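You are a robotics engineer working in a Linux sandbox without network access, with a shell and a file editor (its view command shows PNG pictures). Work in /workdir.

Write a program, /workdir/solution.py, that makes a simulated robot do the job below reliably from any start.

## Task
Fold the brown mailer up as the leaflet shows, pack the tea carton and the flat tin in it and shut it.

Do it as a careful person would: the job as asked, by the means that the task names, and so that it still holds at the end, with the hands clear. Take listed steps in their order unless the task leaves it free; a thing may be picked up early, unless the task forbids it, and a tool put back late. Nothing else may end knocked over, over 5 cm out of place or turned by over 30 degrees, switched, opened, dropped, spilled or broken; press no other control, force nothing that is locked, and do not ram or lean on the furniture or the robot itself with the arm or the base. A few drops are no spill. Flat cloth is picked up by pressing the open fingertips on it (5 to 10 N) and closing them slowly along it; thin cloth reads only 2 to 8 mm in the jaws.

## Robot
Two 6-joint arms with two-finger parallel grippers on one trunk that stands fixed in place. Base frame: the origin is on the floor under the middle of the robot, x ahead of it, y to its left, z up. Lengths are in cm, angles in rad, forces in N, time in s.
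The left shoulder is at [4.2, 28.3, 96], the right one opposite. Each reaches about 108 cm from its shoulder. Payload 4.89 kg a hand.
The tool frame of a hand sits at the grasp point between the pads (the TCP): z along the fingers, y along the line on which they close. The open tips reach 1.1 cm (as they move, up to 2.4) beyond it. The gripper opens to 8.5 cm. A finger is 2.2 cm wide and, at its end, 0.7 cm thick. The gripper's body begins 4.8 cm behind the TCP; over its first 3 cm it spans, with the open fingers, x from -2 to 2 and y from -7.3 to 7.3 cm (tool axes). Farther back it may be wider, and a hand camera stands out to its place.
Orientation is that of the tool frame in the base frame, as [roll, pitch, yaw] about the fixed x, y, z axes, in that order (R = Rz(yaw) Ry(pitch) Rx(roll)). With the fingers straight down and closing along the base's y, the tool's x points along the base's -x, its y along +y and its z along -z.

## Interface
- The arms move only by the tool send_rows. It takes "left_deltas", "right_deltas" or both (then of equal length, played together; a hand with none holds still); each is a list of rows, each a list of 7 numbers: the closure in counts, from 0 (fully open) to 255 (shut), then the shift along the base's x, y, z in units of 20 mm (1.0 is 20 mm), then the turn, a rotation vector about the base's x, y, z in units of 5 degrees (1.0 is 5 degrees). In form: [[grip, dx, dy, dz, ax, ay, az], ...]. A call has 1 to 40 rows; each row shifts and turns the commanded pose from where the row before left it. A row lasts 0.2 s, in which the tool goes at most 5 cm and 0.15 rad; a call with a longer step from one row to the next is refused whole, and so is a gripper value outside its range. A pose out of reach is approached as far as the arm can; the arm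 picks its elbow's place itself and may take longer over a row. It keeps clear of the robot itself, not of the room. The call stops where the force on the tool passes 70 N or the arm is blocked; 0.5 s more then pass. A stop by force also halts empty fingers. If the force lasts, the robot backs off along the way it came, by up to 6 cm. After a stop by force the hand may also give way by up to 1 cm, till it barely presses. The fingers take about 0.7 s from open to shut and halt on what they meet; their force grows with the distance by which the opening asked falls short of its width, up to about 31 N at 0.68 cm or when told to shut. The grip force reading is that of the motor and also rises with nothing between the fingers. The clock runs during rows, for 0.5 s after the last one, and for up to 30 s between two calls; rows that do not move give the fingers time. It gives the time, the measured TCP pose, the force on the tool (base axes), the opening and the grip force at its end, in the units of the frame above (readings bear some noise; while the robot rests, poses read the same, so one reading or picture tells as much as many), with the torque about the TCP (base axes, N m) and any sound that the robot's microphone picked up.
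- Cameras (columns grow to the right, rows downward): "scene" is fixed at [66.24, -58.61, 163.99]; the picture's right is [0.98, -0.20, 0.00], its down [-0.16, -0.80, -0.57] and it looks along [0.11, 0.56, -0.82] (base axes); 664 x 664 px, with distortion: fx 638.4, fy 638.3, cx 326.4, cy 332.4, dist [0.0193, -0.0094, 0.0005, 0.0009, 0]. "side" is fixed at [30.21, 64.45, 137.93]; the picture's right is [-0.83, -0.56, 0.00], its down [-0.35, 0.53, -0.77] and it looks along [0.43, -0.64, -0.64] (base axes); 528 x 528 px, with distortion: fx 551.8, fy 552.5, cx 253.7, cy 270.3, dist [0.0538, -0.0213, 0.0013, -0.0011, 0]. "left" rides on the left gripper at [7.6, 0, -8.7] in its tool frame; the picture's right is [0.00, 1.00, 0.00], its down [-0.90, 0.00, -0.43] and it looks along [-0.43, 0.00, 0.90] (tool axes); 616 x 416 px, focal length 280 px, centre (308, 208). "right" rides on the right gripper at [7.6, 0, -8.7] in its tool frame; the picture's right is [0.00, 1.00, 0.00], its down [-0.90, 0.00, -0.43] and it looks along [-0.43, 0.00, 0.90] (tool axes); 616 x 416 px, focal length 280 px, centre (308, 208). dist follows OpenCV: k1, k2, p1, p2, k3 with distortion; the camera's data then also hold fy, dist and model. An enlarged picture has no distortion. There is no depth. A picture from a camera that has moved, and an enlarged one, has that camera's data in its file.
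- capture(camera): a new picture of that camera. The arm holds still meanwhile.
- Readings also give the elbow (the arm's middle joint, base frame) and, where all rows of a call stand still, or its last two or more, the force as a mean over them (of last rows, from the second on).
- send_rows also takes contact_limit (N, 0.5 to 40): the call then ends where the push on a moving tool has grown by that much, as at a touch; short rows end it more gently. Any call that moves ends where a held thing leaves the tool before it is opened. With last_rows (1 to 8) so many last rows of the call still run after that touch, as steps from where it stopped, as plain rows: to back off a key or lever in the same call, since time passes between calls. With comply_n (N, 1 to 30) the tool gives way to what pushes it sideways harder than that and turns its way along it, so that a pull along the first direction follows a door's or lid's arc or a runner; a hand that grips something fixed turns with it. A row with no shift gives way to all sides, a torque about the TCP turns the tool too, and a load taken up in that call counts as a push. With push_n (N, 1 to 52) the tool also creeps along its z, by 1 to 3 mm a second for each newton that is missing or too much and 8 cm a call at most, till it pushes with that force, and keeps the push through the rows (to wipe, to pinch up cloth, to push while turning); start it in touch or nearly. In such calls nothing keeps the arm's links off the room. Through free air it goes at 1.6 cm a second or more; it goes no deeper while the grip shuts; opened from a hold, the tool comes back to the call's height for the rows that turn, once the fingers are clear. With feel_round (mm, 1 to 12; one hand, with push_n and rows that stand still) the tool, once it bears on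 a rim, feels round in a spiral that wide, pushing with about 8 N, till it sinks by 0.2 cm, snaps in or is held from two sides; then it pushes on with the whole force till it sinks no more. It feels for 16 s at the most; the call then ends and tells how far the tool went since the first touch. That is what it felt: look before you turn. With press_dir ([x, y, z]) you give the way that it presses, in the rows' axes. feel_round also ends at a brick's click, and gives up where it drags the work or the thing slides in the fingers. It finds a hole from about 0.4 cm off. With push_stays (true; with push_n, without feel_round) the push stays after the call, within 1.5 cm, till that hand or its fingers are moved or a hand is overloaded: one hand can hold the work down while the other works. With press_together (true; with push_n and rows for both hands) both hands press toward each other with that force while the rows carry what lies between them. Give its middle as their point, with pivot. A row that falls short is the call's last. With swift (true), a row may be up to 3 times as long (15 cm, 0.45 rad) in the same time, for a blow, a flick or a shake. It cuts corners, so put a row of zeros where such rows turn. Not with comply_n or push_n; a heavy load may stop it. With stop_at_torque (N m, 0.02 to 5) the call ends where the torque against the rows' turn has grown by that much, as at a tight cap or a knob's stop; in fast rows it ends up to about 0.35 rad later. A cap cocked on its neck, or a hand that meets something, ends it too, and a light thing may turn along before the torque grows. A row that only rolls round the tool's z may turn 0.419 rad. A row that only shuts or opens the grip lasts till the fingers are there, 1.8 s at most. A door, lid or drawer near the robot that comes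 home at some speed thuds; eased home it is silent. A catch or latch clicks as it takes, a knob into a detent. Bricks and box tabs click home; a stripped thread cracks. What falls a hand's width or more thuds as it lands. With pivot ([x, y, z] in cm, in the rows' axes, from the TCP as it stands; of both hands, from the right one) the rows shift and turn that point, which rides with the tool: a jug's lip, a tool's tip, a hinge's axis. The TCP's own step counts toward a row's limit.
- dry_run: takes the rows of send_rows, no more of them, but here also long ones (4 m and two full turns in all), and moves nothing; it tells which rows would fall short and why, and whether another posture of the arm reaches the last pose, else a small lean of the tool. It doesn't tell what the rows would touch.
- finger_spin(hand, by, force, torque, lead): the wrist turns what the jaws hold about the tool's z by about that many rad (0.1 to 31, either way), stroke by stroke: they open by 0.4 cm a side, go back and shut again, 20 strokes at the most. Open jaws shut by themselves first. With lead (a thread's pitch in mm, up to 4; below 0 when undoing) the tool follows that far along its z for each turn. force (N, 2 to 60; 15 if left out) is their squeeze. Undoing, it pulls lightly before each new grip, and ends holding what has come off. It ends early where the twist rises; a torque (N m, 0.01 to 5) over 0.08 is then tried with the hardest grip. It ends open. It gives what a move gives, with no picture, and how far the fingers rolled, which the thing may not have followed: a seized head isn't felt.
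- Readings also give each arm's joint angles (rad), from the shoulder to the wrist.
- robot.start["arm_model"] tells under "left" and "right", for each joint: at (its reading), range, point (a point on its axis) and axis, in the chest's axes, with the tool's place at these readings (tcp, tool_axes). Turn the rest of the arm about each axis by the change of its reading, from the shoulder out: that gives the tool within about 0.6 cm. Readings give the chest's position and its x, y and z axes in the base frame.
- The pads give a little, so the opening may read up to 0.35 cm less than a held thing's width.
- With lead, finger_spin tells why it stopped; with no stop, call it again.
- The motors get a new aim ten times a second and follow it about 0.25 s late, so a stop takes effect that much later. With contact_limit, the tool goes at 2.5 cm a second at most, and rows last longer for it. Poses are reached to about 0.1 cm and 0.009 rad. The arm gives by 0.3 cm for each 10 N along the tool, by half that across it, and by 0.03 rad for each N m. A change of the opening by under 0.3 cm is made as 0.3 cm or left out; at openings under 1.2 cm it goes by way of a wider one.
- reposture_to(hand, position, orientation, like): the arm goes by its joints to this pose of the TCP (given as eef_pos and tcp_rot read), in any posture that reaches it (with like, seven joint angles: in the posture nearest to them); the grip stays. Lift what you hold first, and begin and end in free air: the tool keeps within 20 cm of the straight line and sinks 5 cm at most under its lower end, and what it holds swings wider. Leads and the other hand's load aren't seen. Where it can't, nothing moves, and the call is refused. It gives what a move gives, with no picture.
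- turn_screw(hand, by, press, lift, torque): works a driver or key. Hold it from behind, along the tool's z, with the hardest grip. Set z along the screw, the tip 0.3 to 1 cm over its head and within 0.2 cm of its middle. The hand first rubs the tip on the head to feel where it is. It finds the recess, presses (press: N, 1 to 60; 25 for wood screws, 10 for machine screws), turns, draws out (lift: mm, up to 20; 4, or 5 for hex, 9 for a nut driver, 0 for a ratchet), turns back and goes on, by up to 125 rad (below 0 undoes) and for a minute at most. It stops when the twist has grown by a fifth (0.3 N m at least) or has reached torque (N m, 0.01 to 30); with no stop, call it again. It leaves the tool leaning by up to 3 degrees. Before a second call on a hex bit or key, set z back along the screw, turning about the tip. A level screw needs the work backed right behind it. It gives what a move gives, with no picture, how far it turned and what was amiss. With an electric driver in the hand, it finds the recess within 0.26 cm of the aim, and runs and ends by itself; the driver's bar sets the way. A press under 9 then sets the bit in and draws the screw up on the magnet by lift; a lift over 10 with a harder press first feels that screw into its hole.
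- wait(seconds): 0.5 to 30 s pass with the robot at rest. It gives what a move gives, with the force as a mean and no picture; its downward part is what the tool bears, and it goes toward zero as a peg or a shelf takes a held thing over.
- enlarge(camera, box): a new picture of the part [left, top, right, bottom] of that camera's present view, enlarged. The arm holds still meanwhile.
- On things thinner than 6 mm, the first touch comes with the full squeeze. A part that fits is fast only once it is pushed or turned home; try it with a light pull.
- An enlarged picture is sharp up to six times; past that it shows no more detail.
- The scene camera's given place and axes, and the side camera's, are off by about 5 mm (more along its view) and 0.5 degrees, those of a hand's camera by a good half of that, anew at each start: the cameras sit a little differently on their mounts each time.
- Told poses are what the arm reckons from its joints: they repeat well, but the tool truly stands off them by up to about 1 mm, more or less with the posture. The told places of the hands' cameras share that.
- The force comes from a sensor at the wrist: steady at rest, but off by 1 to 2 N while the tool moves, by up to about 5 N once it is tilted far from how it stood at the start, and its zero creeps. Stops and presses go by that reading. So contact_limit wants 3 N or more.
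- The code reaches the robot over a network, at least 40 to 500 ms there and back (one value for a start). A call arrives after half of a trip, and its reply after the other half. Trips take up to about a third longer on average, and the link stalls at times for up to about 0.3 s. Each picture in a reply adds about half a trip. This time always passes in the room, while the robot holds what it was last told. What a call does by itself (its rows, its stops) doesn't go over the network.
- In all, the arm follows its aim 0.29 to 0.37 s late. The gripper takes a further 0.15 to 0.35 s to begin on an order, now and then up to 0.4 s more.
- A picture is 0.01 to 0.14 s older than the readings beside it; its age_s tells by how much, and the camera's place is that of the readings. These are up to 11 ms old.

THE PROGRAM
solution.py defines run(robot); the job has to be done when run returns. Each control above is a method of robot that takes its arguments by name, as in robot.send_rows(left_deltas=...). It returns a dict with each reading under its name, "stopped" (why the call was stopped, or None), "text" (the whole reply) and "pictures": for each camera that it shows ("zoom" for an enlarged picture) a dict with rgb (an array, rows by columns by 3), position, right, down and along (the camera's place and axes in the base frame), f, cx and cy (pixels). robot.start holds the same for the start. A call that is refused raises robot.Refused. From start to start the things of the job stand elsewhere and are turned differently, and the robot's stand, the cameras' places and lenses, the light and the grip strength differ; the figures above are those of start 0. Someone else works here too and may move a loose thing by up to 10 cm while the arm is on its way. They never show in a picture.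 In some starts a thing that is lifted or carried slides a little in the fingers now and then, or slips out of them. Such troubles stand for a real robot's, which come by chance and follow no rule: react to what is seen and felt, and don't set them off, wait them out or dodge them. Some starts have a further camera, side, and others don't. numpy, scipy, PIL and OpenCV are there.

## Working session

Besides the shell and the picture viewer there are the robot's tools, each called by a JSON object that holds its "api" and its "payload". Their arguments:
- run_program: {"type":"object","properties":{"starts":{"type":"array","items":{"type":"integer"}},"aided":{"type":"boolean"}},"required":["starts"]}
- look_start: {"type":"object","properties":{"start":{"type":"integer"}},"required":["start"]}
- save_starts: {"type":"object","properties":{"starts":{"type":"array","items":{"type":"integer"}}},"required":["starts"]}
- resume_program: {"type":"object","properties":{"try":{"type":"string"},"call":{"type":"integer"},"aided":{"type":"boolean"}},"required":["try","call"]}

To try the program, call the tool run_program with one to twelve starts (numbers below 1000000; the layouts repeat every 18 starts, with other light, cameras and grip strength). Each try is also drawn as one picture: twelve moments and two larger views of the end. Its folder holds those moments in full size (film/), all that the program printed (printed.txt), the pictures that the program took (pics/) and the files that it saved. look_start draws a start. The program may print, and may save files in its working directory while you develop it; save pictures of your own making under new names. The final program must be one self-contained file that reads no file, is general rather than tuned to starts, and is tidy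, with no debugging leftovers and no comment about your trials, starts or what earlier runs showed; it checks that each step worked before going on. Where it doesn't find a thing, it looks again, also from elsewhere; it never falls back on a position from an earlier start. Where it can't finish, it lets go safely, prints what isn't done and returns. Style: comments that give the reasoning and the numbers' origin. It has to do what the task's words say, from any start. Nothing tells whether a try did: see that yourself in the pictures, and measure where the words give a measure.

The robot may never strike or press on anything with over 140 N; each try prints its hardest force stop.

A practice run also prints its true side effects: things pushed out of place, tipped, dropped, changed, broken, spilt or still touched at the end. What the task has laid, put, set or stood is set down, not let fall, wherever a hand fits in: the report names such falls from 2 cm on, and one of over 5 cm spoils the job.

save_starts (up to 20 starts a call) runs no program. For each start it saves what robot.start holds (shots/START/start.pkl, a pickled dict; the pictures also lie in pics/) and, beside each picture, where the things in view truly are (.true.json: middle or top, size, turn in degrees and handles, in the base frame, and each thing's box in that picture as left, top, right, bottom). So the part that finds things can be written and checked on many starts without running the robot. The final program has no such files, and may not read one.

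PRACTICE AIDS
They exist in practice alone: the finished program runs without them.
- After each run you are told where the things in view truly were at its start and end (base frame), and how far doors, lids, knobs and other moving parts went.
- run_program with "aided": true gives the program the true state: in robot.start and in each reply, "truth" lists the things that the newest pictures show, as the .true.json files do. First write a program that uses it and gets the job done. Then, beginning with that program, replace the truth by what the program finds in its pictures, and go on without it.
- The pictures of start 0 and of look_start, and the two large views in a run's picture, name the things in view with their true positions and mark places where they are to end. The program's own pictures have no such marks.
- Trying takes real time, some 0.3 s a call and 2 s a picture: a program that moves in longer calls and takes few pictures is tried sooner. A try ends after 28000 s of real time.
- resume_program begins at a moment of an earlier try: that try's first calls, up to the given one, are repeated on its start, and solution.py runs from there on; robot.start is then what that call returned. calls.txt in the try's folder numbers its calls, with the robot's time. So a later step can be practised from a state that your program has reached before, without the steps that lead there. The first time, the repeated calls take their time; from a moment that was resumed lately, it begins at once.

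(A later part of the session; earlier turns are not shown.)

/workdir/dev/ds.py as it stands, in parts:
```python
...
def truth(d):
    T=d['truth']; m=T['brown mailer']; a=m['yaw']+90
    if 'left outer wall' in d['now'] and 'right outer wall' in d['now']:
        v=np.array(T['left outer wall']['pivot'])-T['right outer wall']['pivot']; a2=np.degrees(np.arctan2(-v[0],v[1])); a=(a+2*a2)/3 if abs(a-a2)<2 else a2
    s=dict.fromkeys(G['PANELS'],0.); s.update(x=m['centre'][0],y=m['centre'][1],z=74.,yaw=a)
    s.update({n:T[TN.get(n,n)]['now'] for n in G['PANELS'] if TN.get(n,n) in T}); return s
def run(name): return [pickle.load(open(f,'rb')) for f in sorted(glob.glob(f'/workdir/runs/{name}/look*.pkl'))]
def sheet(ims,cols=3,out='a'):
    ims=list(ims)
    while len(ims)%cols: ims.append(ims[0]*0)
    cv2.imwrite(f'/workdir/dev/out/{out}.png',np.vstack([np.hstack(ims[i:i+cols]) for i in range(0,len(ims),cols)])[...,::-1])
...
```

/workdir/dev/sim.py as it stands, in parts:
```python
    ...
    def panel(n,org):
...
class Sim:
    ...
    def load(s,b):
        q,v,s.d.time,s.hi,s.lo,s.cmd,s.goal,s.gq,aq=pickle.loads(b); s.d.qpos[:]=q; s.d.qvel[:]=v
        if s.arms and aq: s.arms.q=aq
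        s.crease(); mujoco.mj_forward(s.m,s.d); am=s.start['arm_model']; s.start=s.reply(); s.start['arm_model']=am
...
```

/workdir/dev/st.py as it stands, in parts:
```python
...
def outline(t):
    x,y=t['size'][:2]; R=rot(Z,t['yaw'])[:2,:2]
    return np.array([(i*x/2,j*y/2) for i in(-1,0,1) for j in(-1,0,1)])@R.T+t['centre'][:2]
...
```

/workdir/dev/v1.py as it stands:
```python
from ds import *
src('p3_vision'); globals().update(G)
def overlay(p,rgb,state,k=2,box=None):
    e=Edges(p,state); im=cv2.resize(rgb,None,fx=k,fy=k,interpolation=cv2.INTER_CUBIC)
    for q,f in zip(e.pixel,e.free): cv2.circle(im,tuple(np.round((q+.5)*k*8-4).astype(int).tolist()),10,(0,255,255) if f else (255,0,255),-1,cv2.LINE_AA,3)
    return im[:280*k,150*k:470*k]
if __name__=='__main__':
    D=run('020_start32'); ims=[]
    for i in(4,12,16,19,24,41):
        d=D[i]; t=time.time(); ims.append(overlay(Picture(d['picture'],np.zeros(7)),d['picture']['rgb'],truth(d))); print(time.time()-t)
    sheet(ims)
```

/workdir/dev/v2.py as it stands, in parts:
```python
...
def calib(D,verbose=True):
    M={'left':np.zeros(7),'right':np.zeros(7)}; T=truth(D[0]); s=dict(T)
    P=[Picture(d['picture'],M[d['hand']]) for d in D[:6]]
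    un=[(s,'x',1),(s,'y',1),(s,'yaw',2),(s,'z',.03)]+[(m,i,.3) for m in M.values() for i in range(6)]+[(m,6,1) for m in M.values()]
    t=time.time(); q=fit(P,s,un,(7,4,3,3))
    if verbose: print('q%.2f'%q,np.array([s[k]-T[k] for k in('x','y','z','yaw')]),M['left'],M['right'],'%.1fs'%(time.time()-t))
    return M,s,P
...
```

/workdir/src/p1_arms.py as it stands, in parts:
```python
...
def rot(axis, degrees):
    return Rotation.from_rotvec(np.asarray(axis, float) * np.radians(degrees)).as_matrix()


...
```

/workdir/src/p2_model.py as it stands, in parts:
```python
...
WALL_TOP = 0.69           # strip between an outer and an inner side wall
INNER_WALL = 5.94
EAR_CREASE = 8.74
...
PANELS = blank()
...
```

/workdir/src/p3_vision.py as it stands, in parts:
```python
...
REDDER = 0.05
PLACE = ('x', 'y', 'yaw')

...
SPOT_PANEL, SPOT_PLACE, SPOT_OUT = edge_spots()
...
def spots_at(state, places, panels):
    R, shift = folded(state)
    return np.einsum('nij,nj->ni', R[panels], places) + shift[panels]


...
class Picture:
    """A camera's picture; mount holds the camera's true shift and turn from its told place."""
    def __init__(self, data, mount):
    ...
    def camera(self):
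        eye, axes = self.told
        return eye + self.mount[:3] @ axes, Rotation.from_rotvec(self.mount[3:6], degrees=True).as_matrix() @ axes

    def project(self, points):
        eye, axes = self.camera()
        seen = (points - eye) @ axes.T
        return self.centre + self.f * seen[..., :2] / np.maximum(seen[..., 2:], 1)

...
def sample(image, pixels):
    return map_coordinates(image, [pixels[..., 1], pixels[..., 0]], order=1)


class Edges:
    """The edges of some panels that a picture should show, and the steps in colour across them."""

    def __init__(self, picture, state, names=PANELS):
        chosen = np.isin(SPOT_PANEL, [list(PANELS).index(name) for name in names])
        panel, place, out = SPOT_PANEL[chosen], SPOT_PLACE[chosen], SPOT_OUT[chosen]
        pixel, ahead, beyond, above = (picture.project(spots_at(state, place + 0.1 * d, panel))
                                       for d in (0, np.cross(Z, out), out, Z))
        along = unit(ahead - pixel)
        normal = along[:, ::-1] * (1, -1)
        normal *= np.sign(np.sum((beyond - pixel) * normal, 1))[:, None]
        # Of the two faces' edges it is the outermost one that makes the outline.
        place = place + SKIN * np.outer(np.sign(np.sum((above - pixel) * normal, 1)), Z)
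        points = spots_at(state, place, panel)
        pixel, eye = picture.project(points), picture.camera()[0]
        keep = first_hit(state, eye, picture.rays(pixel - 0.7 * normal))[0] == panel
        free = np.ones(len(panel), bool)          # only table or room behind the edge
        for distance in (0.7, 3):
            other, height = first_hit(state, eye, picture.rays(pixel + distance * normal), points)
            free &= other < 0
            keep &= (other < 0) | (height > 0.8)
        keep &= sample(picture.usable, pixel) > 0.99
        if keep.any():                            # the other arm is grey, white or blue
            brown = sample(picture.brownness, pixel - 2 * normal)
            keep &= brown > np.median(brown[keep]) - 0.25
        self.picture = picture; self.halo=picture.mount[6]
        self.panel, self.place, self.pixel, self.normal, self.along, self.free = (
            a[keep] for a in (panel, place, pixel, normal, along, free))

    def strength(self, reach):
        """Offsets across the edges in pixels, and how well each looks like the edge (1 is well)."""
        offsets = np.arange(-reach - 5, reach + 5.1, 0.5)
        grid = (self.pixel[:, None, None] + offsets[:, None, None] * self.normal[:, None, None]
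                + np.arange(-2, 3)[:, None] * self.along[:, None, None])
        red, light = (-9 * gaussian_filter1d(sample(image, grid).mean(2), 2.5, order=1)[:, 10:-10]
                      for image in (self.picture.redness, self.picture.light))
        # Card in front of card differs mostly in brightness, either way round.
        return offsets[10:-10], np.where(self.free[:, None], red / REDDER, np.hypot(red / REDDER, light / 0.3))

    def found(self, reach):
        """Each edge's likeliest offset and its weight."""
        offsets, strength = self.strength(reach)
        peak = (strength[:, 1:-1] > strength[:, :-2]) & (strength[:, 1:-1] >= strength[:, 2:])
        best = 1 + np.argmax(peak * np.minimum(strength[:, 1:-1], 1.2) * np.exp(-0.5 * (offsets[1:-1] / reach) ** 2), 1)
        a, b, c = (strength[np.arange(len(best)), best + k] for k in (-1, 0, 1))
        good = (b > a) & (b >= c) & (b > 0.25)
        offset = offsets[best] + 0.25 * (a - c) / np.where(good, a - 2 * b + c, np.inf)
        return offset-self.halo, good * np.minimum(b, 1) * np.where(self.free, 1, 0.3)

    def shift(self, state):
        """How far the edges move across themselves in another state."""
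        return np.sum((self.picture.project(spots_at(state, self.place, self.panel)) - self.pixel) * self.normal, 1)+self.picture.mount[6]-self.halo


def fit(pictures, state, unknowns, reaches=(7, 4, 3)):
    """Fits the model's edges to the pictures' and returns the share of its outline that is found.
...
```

View /workdir/dev/out/a.png

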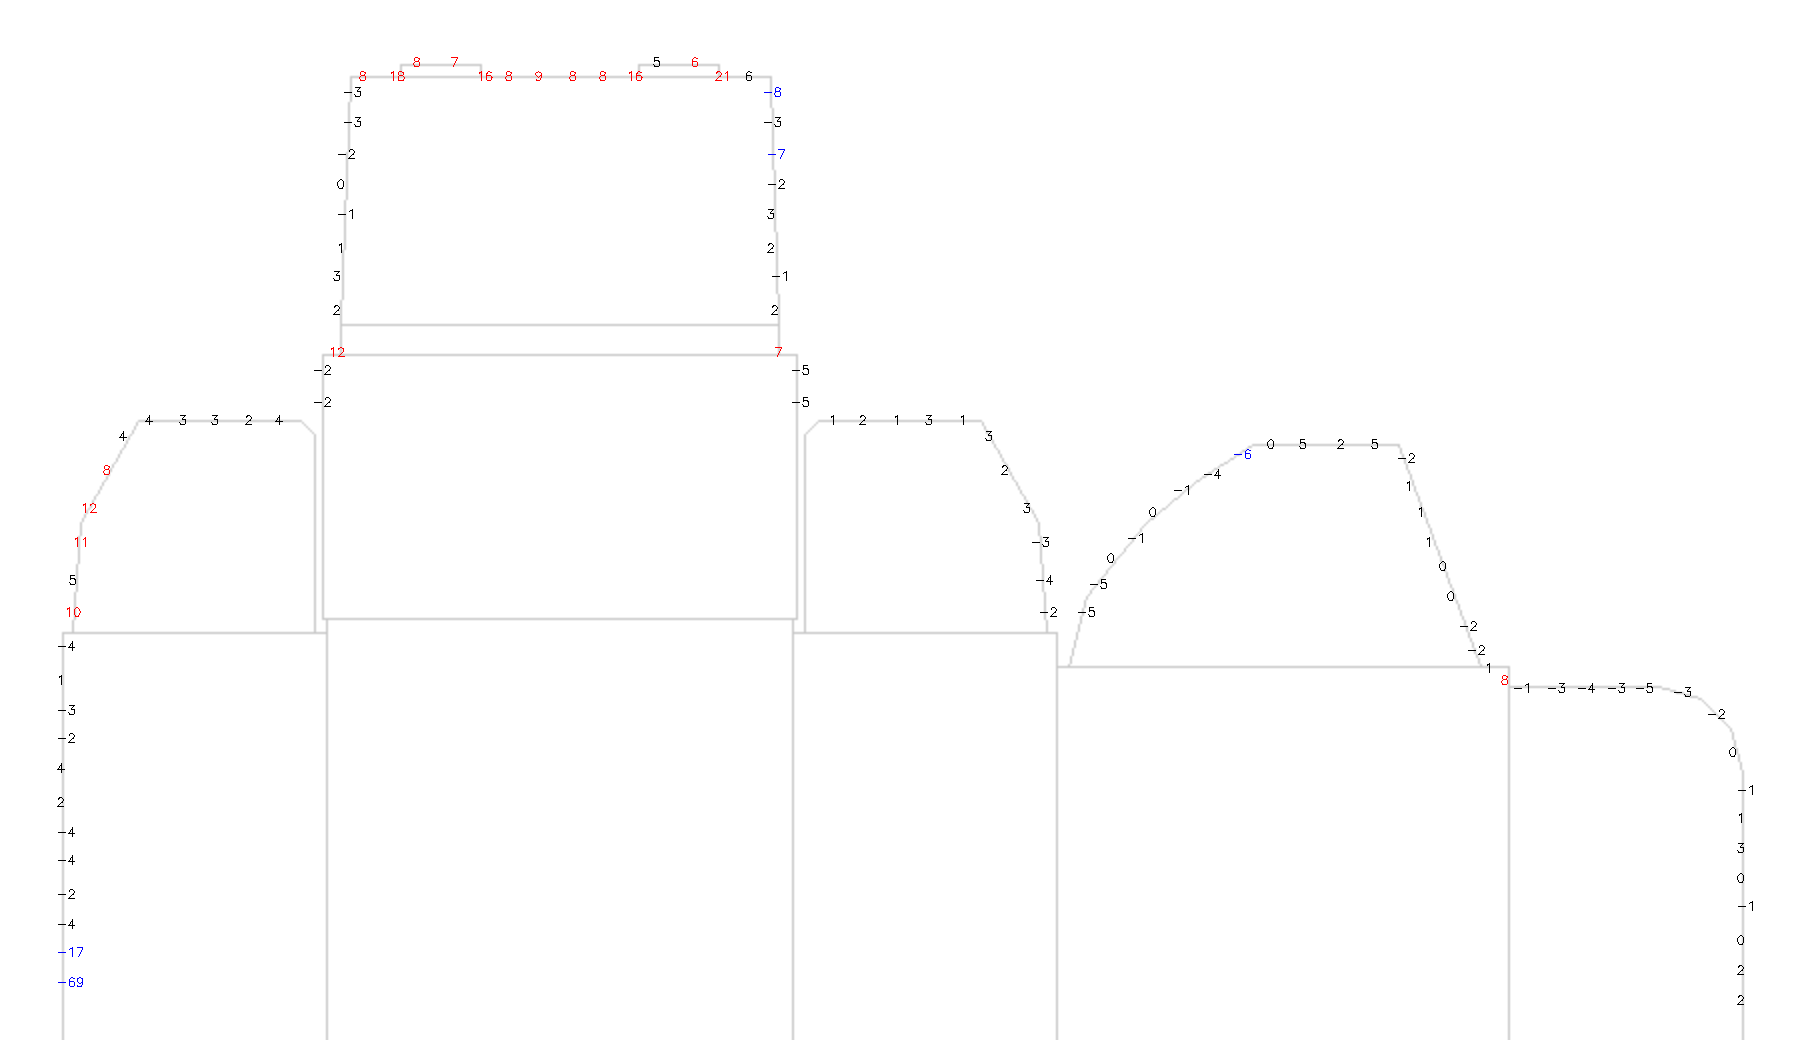

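```bash
cd /workdir/src; sed -i 's/^INNER_WALL = 5.94/INNER_WALL = 6.0/' p2_model.py; python - <<'E'
s=open('p3_vision.py').read()
s=s.replace("+self.picture.mount[6]-self.halo","").replace("; self.halo=picture.mount[6]","").replace("offset-self.halo","offset").replace("self.mount[3:6]","self.mount[3:]")
s=s.replace("""        offsets = np.arange(-reach - 5, reach + 5.1, 0.5)
        grid = (self.pixel[:, None, None] + offsets[:, None, None] * self.normal[:, None, None]""","""        offsets = np.arange(-reach - 5, reach + 5.1, 0.5)
        grid = (self.pixel[:, None, None] + (offsets + HALO)[:, None, None] * self.normal[:, None, None]""")
s=s.replace("PLACE = (","HALO = 0.45               # the dark cut edge makes the card look wider by so many pixels\nPLACE = (")
s+='''

def support(pictures, state, names=PANELS):
    """Grows with each edge of these panels that the pictures show, and falls with each they lack."""
    total = 0
    for picture in pictures:
        edges = Edges(picture, state, names)
        strength = np.clip(edges.strength(1)[1].max(1, initial=0), 0, 1)
        total += np.sum(np.where(edges.free, strength - 0.4, 0.5 * (strength - 0.5)))
    return total


def carried_by(name):
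    """A panel and all that hang on it."""
    return [name] + [n for child, panel in PANELS.items() if panel.parent == name for n in carried_by(child)]


def scan(pictures, state, name, low, high):
    """Sets a fold to the angle that the pictures bear out best; in doubt it stays where it is."""
    names, start = carried_by(name), state[name]
    tips = [spots_at({**state, name: a}, SPOT_PLACE, SPOT_PANEL) for a in (start, start + 1)]
    step = 0.4 / np.linalg.norm(tips[1] - tips[0], axis=1).max()
    angles = start + step * np.arange(np.floor((low - start) / step), np.ceil((high - start) / step) + 1)
    state[name] = max(angles, key=lambda a: support(pictures, {**state, name: a}, names) - min(3, abs(a - start) / 4))


def search(pictures, state, reach, turn):
    """Tries all places within reach (cm) and turn (degrees) for a redder inside of the outline."""
    step = max(reach / 30, 0.4)
    line = np.arange(-reach, reach + 0.01, step)
    shifts = np.stack(np.meshgrid(line, line, [0]), -1).reshape(-1, 1, 3)
    origin = np.array([state['x'], state['y'], state['z']])
    turns = np.arange(-turn, turn + 0.01, 3 * step)
    score = np.zeros((len(turns), len(shifts)))
    for picture in pictures:
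        edges = Edges(picture, state, whole=True)
        pairs = edges.pairs(state, step + 0.3)[:, ::3] - origin
        red = cv2.GaussianBlur(picture.redness, (0, 0), 1.5)
        red = np.pad(np.where(picture.usable > 0, red, np.nan), 1, constant_values=np.nan)
        for row, angle in zip(score, turns):
            pixels = picture.project(pairs[:, None] @ rot(Z, angle).T + origin + shifts)
            column, line = np.clip(pixels + 1.5, 0, np.array(red.shape[::-1]) - 1).astype(int).transpose(3, 0, 1, 2)
            inside, outside = red[line, column]
            row += np.nansum(np.clip((inside - outside) / REDDER, -1, 1), 1)
    i, j = np.unravel_index(score.argmax(), score.shape)
    state.update(x=origin[0] + shifts[j, 0, 0], y=origin[1] + shifts[j, 0, 1], yaw=state['yaw'] + turns[i])
'''
s=s.replace("def __init__(self, picture, state, names=PANELS):","def __init__(self, picture, state, names=PANELS, whole=False):")
s=s.replace("""        keep &= sample(picture.usable, pixel) > 0.99
        if keep.any(): ""","""        if not whole:
            keep &= sample(picture.usable, pixel) > 0.99
        if keep.any() and not whole: """)
s=s.replace('''    def shift(self, state):''','''    def pairs(self, state, gap):
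        """Points just inside and just outside the outline, as the camera sees it."""
        points = spots_at(state, self.place, self.panel)
        across = self.normal @ self.picture.camera()[1][:2]
        return np.array([points - gap * across, points + gap * across])[:, self.free]

    def shift(self, state):''')
open('p3_vision.py','w').write(s)
E
cd ../dev; sed -i 's/np.zeros(7)/np.zeros(6)/g; s/+\[(m,6,1) for m in M.values()\]//' v2.py v1.py
cat > v3.py <<'E'
from v2 import *
import sys
sh=lambda n:''.join(w[0] for w in n.split()).upper()
def expected(d,k):
    w=d['where'][0]; h=d['hand']
    if w=='crease_walls': return {'front wall':63,'back wall':45}
    if w=='fold_front_wall': return {'front wall':89,'left front ear':-16,'right front ear':-16}
    if w=='fold_back_wall': return {'back wall':89,'front wall':89,'left back ear':-16,'right back ear':-16}
    if w=='fold_ears': a=90 if k else 85; return {'back wall':a,'front wall':a,h+' front ear':85,h+' back ear':85}
    if w=='crease_side': return {h+' wall top':25,h+' inner wall':10}
    if w=='roll_side': return {h+' '+n:90 for n in('outer wall','wall top','inner wall','front ear','back ear')}
    if w=='fold_wing': return {h+' wing':96}
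    if w=='crease_flap': return {'flap':38,'lid':0}
    if w=='shut': return {'lid':91,'flap':89}
    return {}
def track(P,s,exp):
    before=dict(s); s.update(exp)
    loose=[n for n in('front wall','back wall','lid') if s[n] or n=='lid' and s['back wall']]
    un=lambda a:[(s,'x',.5),(s,'y',.5),(s,'yaw',1.5)]+[(s,n,a if n in exp else 2) for n in dict.fromkeys([*exp,*loose])]
    q=fit(P,s,un(5),(7,4))
    if q<.55:
        t=dict(s); search(P,s,12,24); q2=fit(P,s,un(5),(7,4)); print('      search',round(q,2),round(q2,2))
        if support(P,s)<support(P,t): s.update(t)
    for n in PANELS:
        if n in exp: scan(P,s,n,min(before[n],exp[n])-15,max(before[n],exp[n])+20)
    return fit(P,s,un(5),(4,3))
if __name__=='__main__':
  for r in sys.argv[1:]:
    D=run(f'020_start{r}'); M,s,P=calib(D); seen={}; i=6; ims=[]
    while i<len(D):
        d=D[i]
        if d['where'][-1]!='look': i+=1; continue
        P=[Picture(x['picture'],M[x['hand']]) for x in D[i:i+2]]; T=truth(D[i+1]); w=d['where'][0]; k=seen.get(w,0); seen[w]=k+1
        if w=='crease_walls': s.update({k:d['state'][k] for k in PLACE})
        t=time.time(); q=track(P,s,expected(d,k)); t=time.time()-t
        e=np.array([s[k]-T[k] for k in PLACE])
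        print(i,w[:12].ljust(12),'q%.2f %.1fs'%(q,t),e,' '.join(f'{sh(n)}={s[n]:.0f}({T[n]:.0f})' for n in PANELS if abs(s[n]-T[n])>2.5 and 'tab' not in n))
        for n in PANELS:
            if abs(s[n]-T[n])>15: s[n]=T[n]
        if abs(e[:2]).max()>.5: s.update({k:T[k] for k in PLACE})
        i+=2
E
python v3.py 32 20 & python v3.py 8 31 > out/x.txt; wait; cat out/x.txt
```

```text
q0.93 [ 0.1  -0.   -0.   -0.06] [-0.02 -0.33  0.12 -0.11  0.05 -0.01] [ 0.23  0.06 -0.1  -0.05 -0.23 -0.09] 0.9s
6 look         q0.94 0.3s [ 0.1   0.01 -0.08] 
8 crease_walls q0.78 1.5s [0.21 0.06 0.04] 
10 fold_front_w q0.80 0.8s [0.12 0.07 0.05] 
      search 0.54 0.6
12 fold_back_wa q0.75 4.1s [-0.06  0.01 -0.21] FW=83(80) LBE=-18(-26)
14 fold_ears    q0.85 1.3s [ 0.14  0.12 -0.62] LBE=-18(-26) RFE=-3(86)
16 fold_ears    q0.90 1.1s [ 0.07  0.03 -0.13] FW=92(90) LFE=82(87)
18 crease_side  q0.93 0.5s [ 0.07 -0.09  0.  ] LFE=82(87)
20 roll_side    q0.90 1.3s [ 0.13 -0.11 -0.36] FW=92(89) LFE=81(90) LBE=82(90) LWT=98(90)
22 crease_side  q0.89 0.5s [ 0.17  0.1  -0.61] LFE=81(90) LBE=82(90) LWT=98(90)
24 roll_side    q0.77 1.2s [ 0.16  0.27 -0.34] FW=92(89) LFE=81(90) LBE=82(90) LWT=98(90) RFE=82(90) RBE=82(90) ROW=81(90) RWT=97(88)
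29 pack_tea     q0.84 0.1s [ 0.14 -0.14  0.33] LFE=81(90) LBE=82(90) LWT=98(90) RFE=82(90) RBE=82(90) ROW=81(90) RWT=97(88)
34 pack_tin     q0.75 0.3s [ 0.14  0.28 -0.16] FW=93(90) LFE=81(90) LBE=82(90) LWT=98(90) RFE=82(90) RBE=82(90) ROW=81(90) RWT=97(88)
36 fold_wing    q0.80 0.6s [ 0.22  0.26 -0.57] LFE=81(90) LBE=82(90) LWT=98(90) RFE=82(90) RBE=82(90) RW=86(90) ROW=81(90) RWT=97(88)
38 fold_wing    q0.88 0.5s [ 0.1  -0.1   0.77] FW=93(90) LFE=81(90) LBE=82(90) LWT=98(90) RFE=82(90) RBE=82(90) RW=86(100) ROW=81(90) RWT=97(88)
40 crease_flap  q0.87 0.5s [ 0.16 -0.15  0.39] FW=93(90) LFE=81(90) LBE=82(90) LWT=98(90) RFE=82(90) RBE=82(90) RW=86(99) ROW=81(90) RWT=97(88)
42 shut         q0.82 1.2s [ 0.08 -0.15  0.15] L=83(91) F=92(88) LFE=81(90) LBE=82(90) LWT=98(90) RFE=82(90) RBE=82(90) RW=86(90) ROW=81(90) RWT=97(88)
q0.89 [-0.08  0.05 -0.01 -0.14] [ 0.02  0.03 -0.25  0.21  0.12 -0.14] [0.01 0.31 0.32 0.31 0.06 0.02] 0.7s
6 look         q0.97 0.3s [-0.03 -0.02 -0.25] 
8 crease_walls q0.86 1.4s [ 0.01 -0.09  0.32] 
10 fold_front_w q0.89 0.4s [ 0.06 -0.05  0.09] 
12 fold_back_wa q0.75 1.4s [ 0.04  0.07 -0.  ] LBE=-17(-14)
14 fold_ears    q0.82 1.4s [-0.05  0.1  -0.02] LBE=-17(-14)
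16 fold_ears    q0.92 1.1s [ 0.02 -0.05  0.17] LFE=82(85) LBE=83(86)
18 crease_side  q0.88 0.3s [ 0.05 -0.21 -0.19] FW=95(92) LFE=82(85) LBE=83(86) LWT=21(1) LIW=7(31)
20 roll_side    q0.93 1.6s [0.01 0.03 0.13] FW=92(90) LFE=90(86) LBE=90(86) LWT=9(30) LIW=62(80)
22 crease_side  q0.82 0.5s [-0.05  0.04 -0.21] FW=92(90) LOW=53(48) LWT=30(26) LIW=80(95) RIW=8(12)
24 roll_side    q0.78 1.2s [-0.02  0.24 -0.17] FW=93(90) LFE=90(86) LBE=90(84) LOW=53(43) LIW=95(80) RFE=83(90) RBE=78(90) ROW=81(90) RWT=97(91)
29 pack_tea     q0.61 0.2s [ 0.05  0.89 -0.17] FW=93(90) LFE=90(86) LBE=90(84) LOW=53(43) RFE=83(90) RBE=78(90) ROW=81(90) RWT=97(91)
34 pack_tin     q0.73 0.2s [0.03 0.25 0.16] LFE=90(86) LBE=90(84) LOW=53(43) RFE=83(90) RBE=78(90) ROW=81(90) RWT=97(91)
36 fold_wing    q0.84 0.6s [ 0.06  0.21 -0.41] LFE=90(86) LBE=90(86) LOW=53(42) RFE=83(90) RBE=78(90) RW=87(91) ROW=81(90) RWT=97(90)
38 fold_wing    q0.73 0.4s [-0.02  0.74  0.21] LFE=90(86) LBE=90(86) LW=113(95) LOW=53(42) RFE=83(90) RBE=78(90) RW=87(101) ROW=81(90) RWT=97(90)
40 crease_flap  q0.63 0.5s [ 0.06  0.42 -0.23] BW=91(88) LFE=90(86) LBE=90(86) LW=95(92) LOW=53(42) RFE=83(90) RBE=78(90) RW=87(91) ROW=81(90) RWT=97(90)
42 shut         q0.88 1.0s [-0.05  0.8   0.17] L=83(91) F=92(88) LFE=90(85) LBE=90(87) LW=95(91) LOW=53(42) RFE=83(90) RBE=78(90) ROW=81(90) RWT=97(90)
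q0.94 [-0.03  0.    0.    0.12] [-0.12 -0.07  0.63  0.08 -0.05  0.03] [-0.08 -0.04  0.26  0.11  0.22  0.09] 0.9s
6 look         q0.97 0.3s [-0.   -0.02  0.18] 
8 crease_walls q0.84 1.3s [ 0.06 -0.09 -0.06] 
10 fold_front_w q0.87 0.7s [ 0.04 -0.02 -0.03] FW=87(91)
      search 0.53 0.54
12 fold_back_wa q0.77 4.6s [-0.04  0.15  0.18] FW=83(80) LBE=-28(-25) RBE=-16(-25)
      search 0.17 0.69
14 fold_ears    q0.71 4.6s [ 0.01  0.1  -0.55] FW=87(91) RFE=-20(-16) RBE=-16(-25)
16 fold_ears    q0.83 1.5s [ 0.01  0.01 -0.42] RFE=81(84)
18 crease_side  q0.92 0.5s [ 0.07  0.11 -0.34] RFE=81(84) RWT=21(1) RIW=7(30)
20 roll_side    q0.88 1.5s [-0.   -0.   -0.12] FW=91(88) RFE=90(85) RBE=90(86) RWT=11(31) RIW=54(79)
22 crease_side  q0.75 0.4s [ 0.07 -0.01  0.19] FW=91(84) LFE=-5(-13) RFE=90(94) RBE=90(86) RWT=31(24) RIW=79(96)
24 roll_side    q0.70 1.5s [ 0.07 -0.1  -0.2 ] FW=90(87) LFE=82(-64) LBE=77(90) LWT=97(88) RFE=90(83) RBE=90(86) ROW=51(43) RWT=31(28) RIW=96(79)
29 pack_tea     q0.67 0.2s [ 0.04 -0.13  0.33] LFE=-64(-67) LBE=77(90) LWT=97(88) RFE=90(85) RBE=90(85) ROW=51(42)
34 pack_tin     q0.77 0.1s [ 0.05 -0.14  0.07] LFE=-64(-67) LBE=77(90) LWT=97(88) RFE=90(85) RBE=90(85) ROW=51(42)
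      search 0.5 0.49
36 fold_wing    q0.50 2.7s [-0.01 -0.48  0.2 ] L=0(10) LFE=-64(-69) LBE=77(90) LWT=97(88) RFE=90(86) RBE=90(86) RW=53(31) ROW=51(46) RIW=79(92)
38 fold_wing    q0.70 0.6s [ 0.1  -0.03  1.84] LFE=-64(-68) LBE=77(90) LWT=97(88) RFE=90(86) RBE=90(86) ROW=51(45) RIW=79(89)
40 crease_flap  q0.74 0.5s [ 0.12 -0.13  0.57] L=3(6) LFE=-64(-67) LBE=77(90) LWT=97(88) RFE=90(85) RBE=90(86) RW=31(28) ROW=51(44) RIW=79(84)
      search 0.22 0.59
42 shut         q0.75 2.6s [-0.06 -0.44 -1.14] LFE=-64(-67) LBE=77(90) LWT=97(88) RFE=90(85) RBE=90(86) RW=31(19) ROW=51(45) RIW=79(93)
q0.85 [-0.16 -0.04 -0.    0.19] [-0.23  0.1   0.37  0.    0.12 -0.4 ] [-0.07  0.11 -0.01  0.01  0.05  0.26] 0.5s
6 look         q0.90 0.3s [-0.19  0.1   0.4 ] 
8 crease_walls q0.79 1.6s [-0.04  0.2   0.3 ] 
10 fold_front_w q0.80 1.0s [-0.11  0.03  0.31] FW=89(93) RFE=-29(-31)
12 fold_back_wa q0.77 1.6s [-0.07 -0.11 -0.19] RFE=-29(-31)
14 fold_ears    q0.87 1.1s [-0.   -0.06 -0.23] 
      search 0.32 0.82
16 fold_ears    q0.86 3.1s [-0.07  0.14 -0.08] FW=79(75) LFE=95(99)
18 crease_side  q0.83 0.3s [-0.1   0.04  0.63] FW=78(75) LFE=95(99)
20 roll_side    q0.89 0.8s [-0.07  0.25  0.18] LBE=90(86) LWT=18(32) LIW=89(72)
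22 crease_side  q0.79 0.3s [-0.02 -0.12 -0.06] LFE=90(82) LBE=90(86) LOW=51(39) LWT=18(36) LIW=72(83)
24 roll_side    q0.65 0.8s [0.06 0.04 0.37] FW=81(88) LFE=90(83) LBE=90(85) LOW=51(41) LWT=36(32) RFE=78(90) RBE=78(90) ROW=81(90) RWT=97(88)
29 pack_tea     q0.69 0.1s [-0.02  0.18  0.31] FW=85(90) LFE=90(86) LBE=90(85) LOW=51(41) LWT=36(32) RFE=78(90) RBE=78(90) ROW=81(90) RWT=97(88)
34 pack_tin     q0.64 0.1s [0.01 0.06 0.32] FW=85(90) LFE=90(86) LBE=90(85) LOW=51(41) LWT=36(32) RFE=78(90) RBE=78(90) ROW=81(90) RWT=97(88)
      search 0.18 0.59
36 fold_wing    q0.70 2.1s [ 0.15  0.06 -0.31] FW=86(90) LFE=90(86) LBE=90(86) LOW=51(41) LWT=36(32) RFE=78(90) RBE=78(90) ROW=81(90) RWT=97(88) RIW=89(92)
38 fold_wing    q0.66 0.2s [-0.08  0.12  0.92] FW=86(90) LFE=90(86) LBE=90(86) LOW=51(41) LWT=36(32) RFE=78(90) RBE=78(90) ROW=81(90) RWT=97(88) RIW=89(92)
40 crease_flap  q0.79 0.4s [-0.09  0.13  0.76] FW=86(90) LFE=90(86) LBE=90(86) LOW=51(41) LWT=36(32) RFE=78(90) RBE=78(90) ROW=81(90) RWT=97(88) RIW=89(92)
      search 0.42 0.56
42 shut         q0.56 1.9s [0.24 1.05 0.75] FW=87(90) L=84(1) F=89(-0) LFE=90(86) LBE=90(86) LOW=51(41) LWT=36(32) RFE=78(90) RBE=78(90) ROW=81(90) RWT=97(88) RIW=89(92)
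```

```bash
cd /workdir/dev; cat > v4.py <<'E'
from v2 import *
def ov(p,rgb,state,k=4,c=None,half=(80,75)):
    e=Edges(p,state); im=cv2.resize(rgb,None,fx=k,fy=k,interpolation=cv2.INTER_CUBIC); im=np.clip(im*1.35,0,255).astype(np.uint8)
    for q,f in zip(e.pixel,e.free): cv2.circle(im,tuple(np.round((q+.5)*k*8-4).astype(int).tolist()),12,(0,255,255) if f else (255,0,255),-1,cv2.LINE_AA,3)
    c=p.project(np.array([state['x'],state['y'],78.])); c=np.clip(c,half,(616-half[0],416-half[1])).astype(int)
    return im[(c[1]-half[1])*k:(c[1]+half[1])*k,(c[0]-half[0])*k:(c[0]+half[0])*k]
if __name__=='__main__':
    D=run('020_start'+sys.argv[1]); M,s,P=calib(D); off={k:s[k]-truth(D[0])[k] for k in('x','y')}; ims=[]
    for i in map(int,sys.argv[2:]):
        d=D[i]; T=truth(d); T['x']+=off['x']; T['y']+=off['y']; ims.append(ov(Picture(d['picture'],M[d['hand']]),d['picture']['rgb'],T))
    sheet(ims)
E
python v4.py 32 14 15 24 25 42 43; python - <<'E'
from v2 import *
D=run('020_start32'); d=D[25]; T=truth(d); A=rot(Z,T['yaw']); o=np.array([T['x'],T['y'],74])
for n,t in d['truth'].items():
    if n in d['now'] and 'pivot' in t: print(n,(t['centre']-o)@A,(t['pivot']-o)@A,t.get('size'),t['now'])
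d=D[43]; T=truth(d); A=rot(Z,T['yaw']); o=np.array([T['x'],T['y'],74]); print()
for n,t in d['truth'].items():
    if n in d['now'] and 'pivot' in t: print(n,(t['centre']-o)@A,(t['pivot']-o)@A,t.get('size'),t['now'])
E
```

```text
q0.93 [ 0.1  -0.   -0.   -0.06] [-0.02 -0.33  0.12 -0.11  0.05 -0.01] [ 0.23  0.06 -0.1  -0.05 -0.23 -0.09] 0.3s
left inner wall [0.  8.4 3.4] [0.  8.5 6.5] None 89.4
left wall top [0.  8.8 6.5] [0.  9.1 6.5] None 89.9
left front ear [-3.1  8.8  3.2] [-5.5  8.8  3.4] None 89.5
left outer wall [0.  9.1 3.3] [0.  9.1 0.1] None 89.6
right lid wing [  5.5 -10.3  11.9] [ 5.5 -8.  11.7] None 0.0
right wall top [ 0.  -8.8  6.5] [ 0.  -9.1  6.5] None 88.4
left back ear [3.1 8.8 3.1] [5.6 8.7 3.4] None 89.5
lid [ 5.6  0.  11.8] [5.5 0.  6.4] None -1.1
front wall [-5.6  0.   3.3] [-5.5  0.   0.1] None 89.4
left lid wing [ 5.6 10.3 11.9] [ 5.6  7.9 11.7] None 0.1
back wall [5.5 0.  3.3] [5.6 0.  0.1] None 90.5
tuck flap [ 5.6  0.  20. ] [ 5.6  0.  17.2] None 0.7

left wall top [0.  8.8 6.5] [0.  9.2 6.5] None 89.9
right lid wing [ 0.1 -7.9  3.9] [ 0.2 -7.9  6.2] None 89.5
right back ear [ 3.1 -8.7  3.1] [ 5.5 -8.7  3.4] None 89.5
right inner wall [ 0.  -8.4  3.4] [ 0.  -8.4  6.5] None 91.0
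right wall top [ 0.  -8.7  6.5] [ 0.  -9.1  6.5] None 88.4
right outer wall [ 0.  -9.1  3.3] [ 0.  -9.   0.1] None 89.6
lid [0.  0.  6.2] [5.4 0.  6.4] None 91.4
right front ear [-3.1 -8.7  3.2] [-5.6 -8.7  3.4] None 89.5
front wall [-5.6  0.   3.3] [-5.6  0.   0.1] None 89.3
left lid wing [0.1 7.9 3.9] [0.2 8.  6.2] None 93.1
back wall [5.5 0.  3.3] [5.5 0.  0.1] None 91.0
tuck flap [-5.3  0.   3.2] [-5.3  0.   6. ] None 88.2
```

View /workdir/dev/out/a.png

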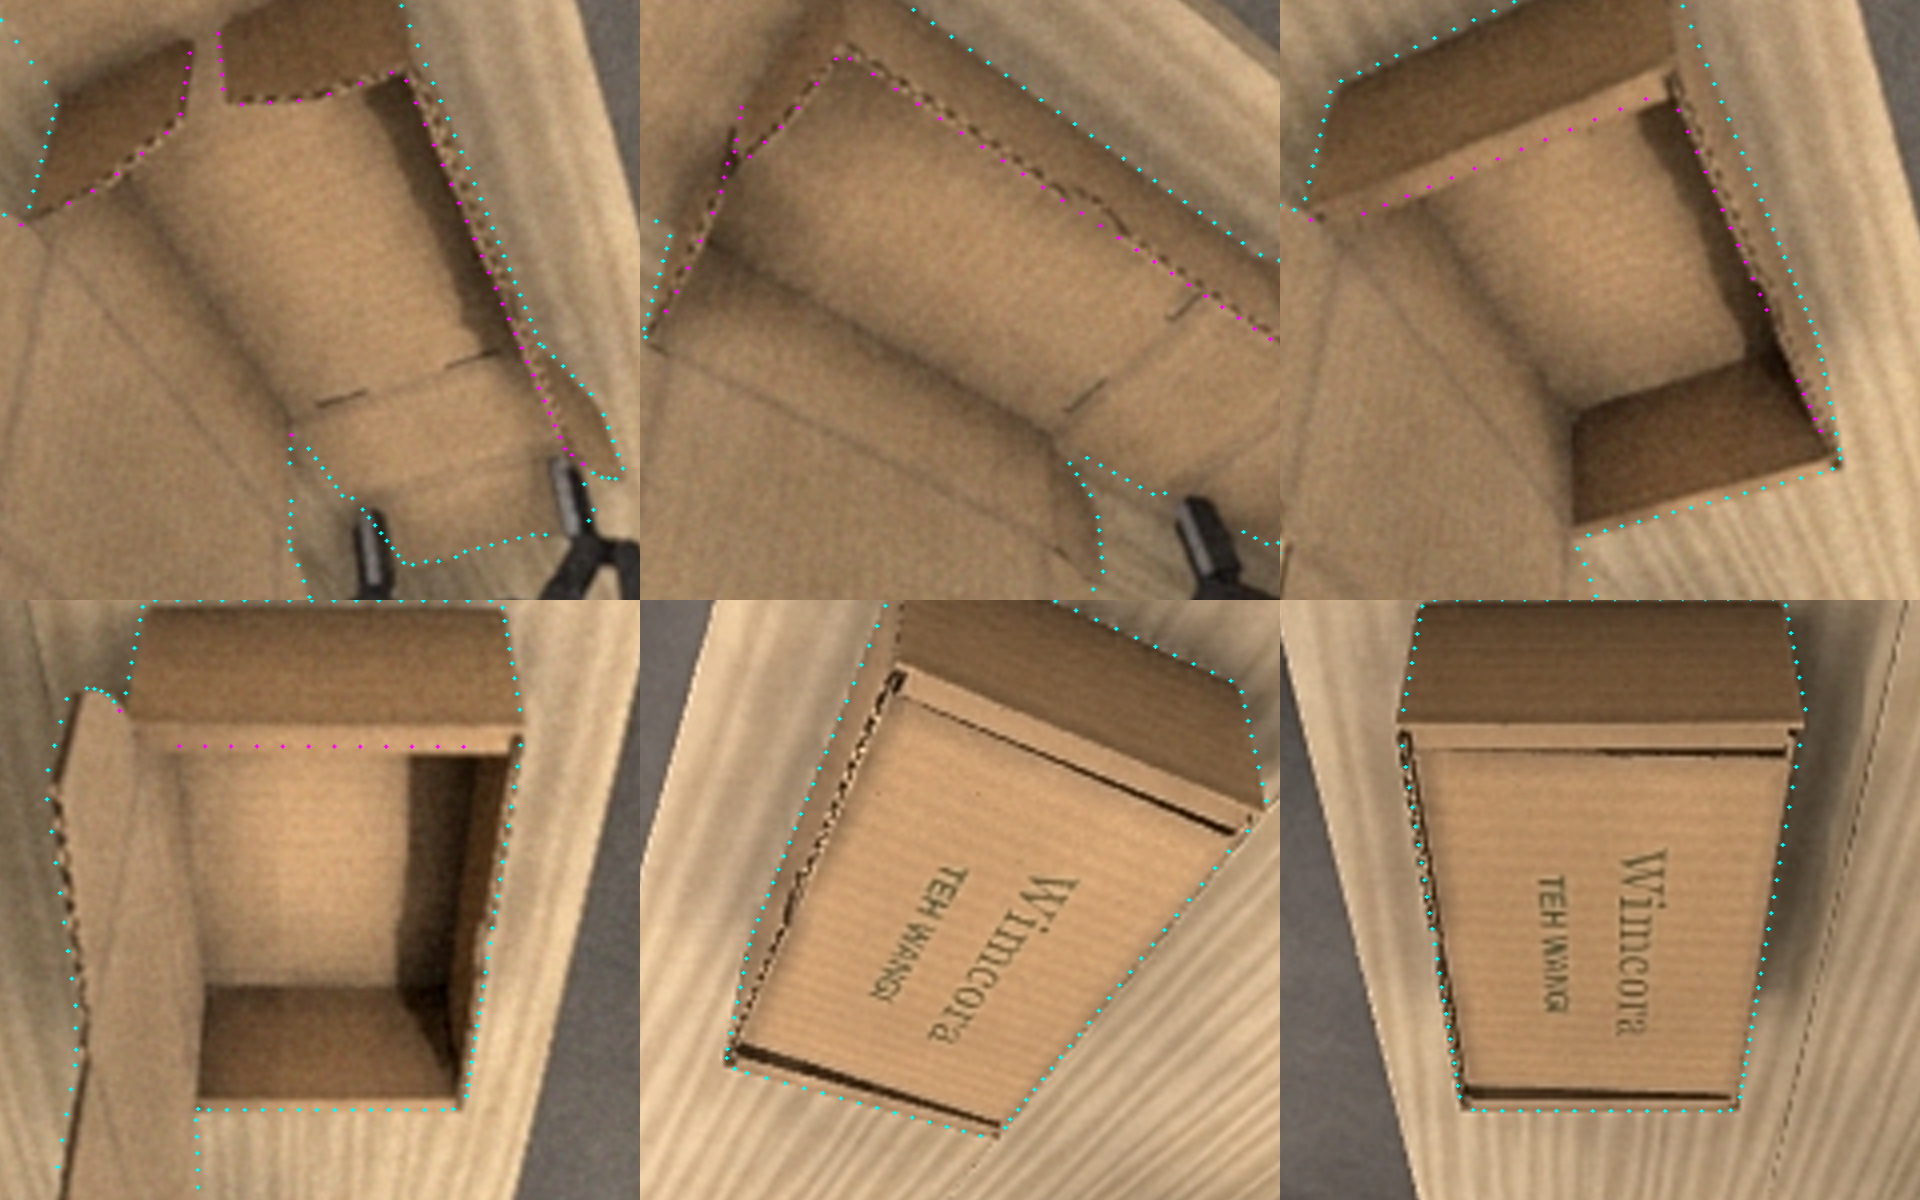

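```bash
cd /workdir/dev; cat arms.py | head -70; python - <<'E'
import pickle,numpy as np
s=pickle.load(open('/workdir/shots/13/start.pkl','rb')); m=s['arm_model']['left']
print(m)
E
```

```text
"""UR5e kinematics from arm_model, with rough capsules."""
import numpy as np
from scipy.spatial.transform import Rotation as Rot
H=('left','right'); J=[0,1,3,4,5,6]
def rodr(a,t):
    K=np.array([[0,-a[2],a[1]],[a[2],0,-a[0]],[-a[1],a[0],0]]); return np.eye(3)+np.sin(t)*K+(1-np.cos(t))*K@K
def segdist(A,B):
    t=np.linspace(0,1,9)[:,None]; P=A[0]+t*(A[1]-A[0]); d=B[1]-B[0]; k=np.clip((P-B[0])@d/(d@d+1e-9),0,1)[:,None]
    return np.linalg.norm(P-B[0]-k*d,axis=1).min()-A[2]-B[2]
class Arms:
    def __init__(s,st):
        s.M={}; s.q={}; s.least={}
        for h in H:
            m=st['arm_model'][h]; ax=np.array(m['axis'])[J]; ax/=np.linalg.norm(ax,axis=1)[:,None]
            s.M[h]=dict(at=np.array(m['at'])[J],rng=np.array(m['range'])[J],pt=np.array(m['point'])[J]+[0,0,96],ax=ax,tcp=np.array(m['tcp'])+[0,0,96],R=Rot.from_matrix(np.array(m['tool_axes']).T).as_matrix()); s.q[h]=s.M[h]['at'].copy()
    def q7(s,h): return np.insert(s.q[h],2,0).round(3)
    def fk(s,h,q):
        m=s.M[h]; R=np.eye(3); t=np.zeros(3); P=[];A=[]
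        for i in range(6):
            p=R@m['pt'][i]+t; a=R@m['ax'][i]; P.append(p); A.append(a); Q=rodr(a,q[i]-m['at'][i]); R=Q@R; t=Q@(t-p)+p
        return R@m['tcp']+t,R@m['R'],np.array(P),np.array(A)
    def ik(s,h,p,R,q):
        for i in range(30):
            c,Rc,P,A=s.fk(h,q); e=np.r_[(p-c)/30,Rot.from_matrix(R@Rc.T).as_rotvec()]
            if np.abs(e).max()<3e-4: return q,True
            Jm=np.r_[np.cross(A,c-P).T/30,A.T]; d=np.linalg.solve(Jm.T@Jm+1e-4*np.eye(6),Jm.T@e); q=q+d*min(1,.4/np.abs(d).max())
        return q,False
    def caps(s,h,q,w=8.5):
        c,R,P,A=s.fk(h,q); n=P[1]-P[0]; n/=np.linalg.norm(n); T=lambda *x:c+R@np.array(x); d=P[5]-P[4]; d/=np.linalg.norm(d)
        k=P[4]-P[3]; k/=np.linalg.norm(k); y=5.8+w*.1
        return dict(upper=(P[1],P[2]+n*13.1,6),elbow=(P[2]-n*2,P[2]+n*15,6),fore=(P[2],P[3],4.5),w1=(P[3]-k*2,P[4],4.2),w2=(P[4]-d*2.5,P[5],4.2),w3=(P[5]-R[:,2]*2.5,T(0,0,-11.5),4.0),
            link=(T(0,-y+1.2,-6.5),T(0,y-1.2,-6.5),2.0),fa=(T(0,w/2+.5,1),T(0,y-1.2,-6),1.3),fb=(T(0,-w/2-.5,1),T(0,-y+1.2,-6),1.3),cam=(T(-3.5,0,-10.2),T(8,0,-10.2),2.2))
    def step(s,poses,w):
        out=[]; C={}
        for h in H:
            q,ok=s.ik(h,*poses[h],s.q[h]); r=s.M[h]['rng']
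            if not ok: out.append((h+' reach',q.round(2)))
            for i in np.where((q<r[:,0]+.03)|(q>r[:,1]-.03))[0]: out.append((f'{h} limit {i}',q.round(2)))
            if abs(np.sin(q[4]))<.25: out.append((h+' singular',q.round(2)))
            s.q[h]=q; C[h]=c=s.caps(h,q,w[h])
            for k in('w1','w2','w3','cam','fore'):
                if min(c[k][0][2],c[k][1][2])-c[k][2]<74.5: out.append((f'{h} {k} table',))
            for a in('upper','fore','elbow'):
                for b in('w3','cam','link'):
                    if segdist(c[b],c[a])<1: out.append((f'{h} self {a} {b}',))
        for a,A in C['left'].items():
            for b,B in C['right'].items():
                if np.linalg.norm(A[0]+A[1]-B[0]-B[1])<90:
                    d=min(segdist(A,B),segdist(B,A)) if np.linalg.norm(A[0]+A[1]-B[0]-B[1])<60 else segdist(A,B)
                    if d<1.5: out.append((f'near {a} {b}',round(d,1)))
        return out
{'at': [0.30264, 0.148, 0.0, 1.56626, 1.71444, 1.57062, 0.30281], 'range': [[-2.96706, 2.96706], [-1.65806, 1.95477], [0.0, 0.0], [0.03491, 2.86234], [-1.15192, 4.76475], [-2.96706, 2.96706], [-3.05433, 3.05433]], 'point': [[6.0, 42.0, 0.0], [1.89, 28.83, 0.0], [1.89, 28.83, 0.0], [11.78, 39.46, 42.04], [48.81, 27.9, 36.43], [45.03, 15.78, 36.43], [54.57, 12.8, 26.43]], 'axis': [[0.0, 0.0, -1.0], [0.298, 0.9546, 0.0], [0.0, 0.0, 0.0], [0.298, 0.9546, 0.0], [-0.298, -0.9546, 0.0], [0.9546, -0.298, 0.0001], [-0.0001, 0.0001, 1.0]], 'slides': [False, False, False, False, False, False, False], 'tcp': [54.58, 12.8, 12.23], 'tool_axes': [[-1.0, -0.0002, -0.0001], [-0.0002, 1.0, -0.0001], [0.0001, -0.0001, -1.0]]}
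```

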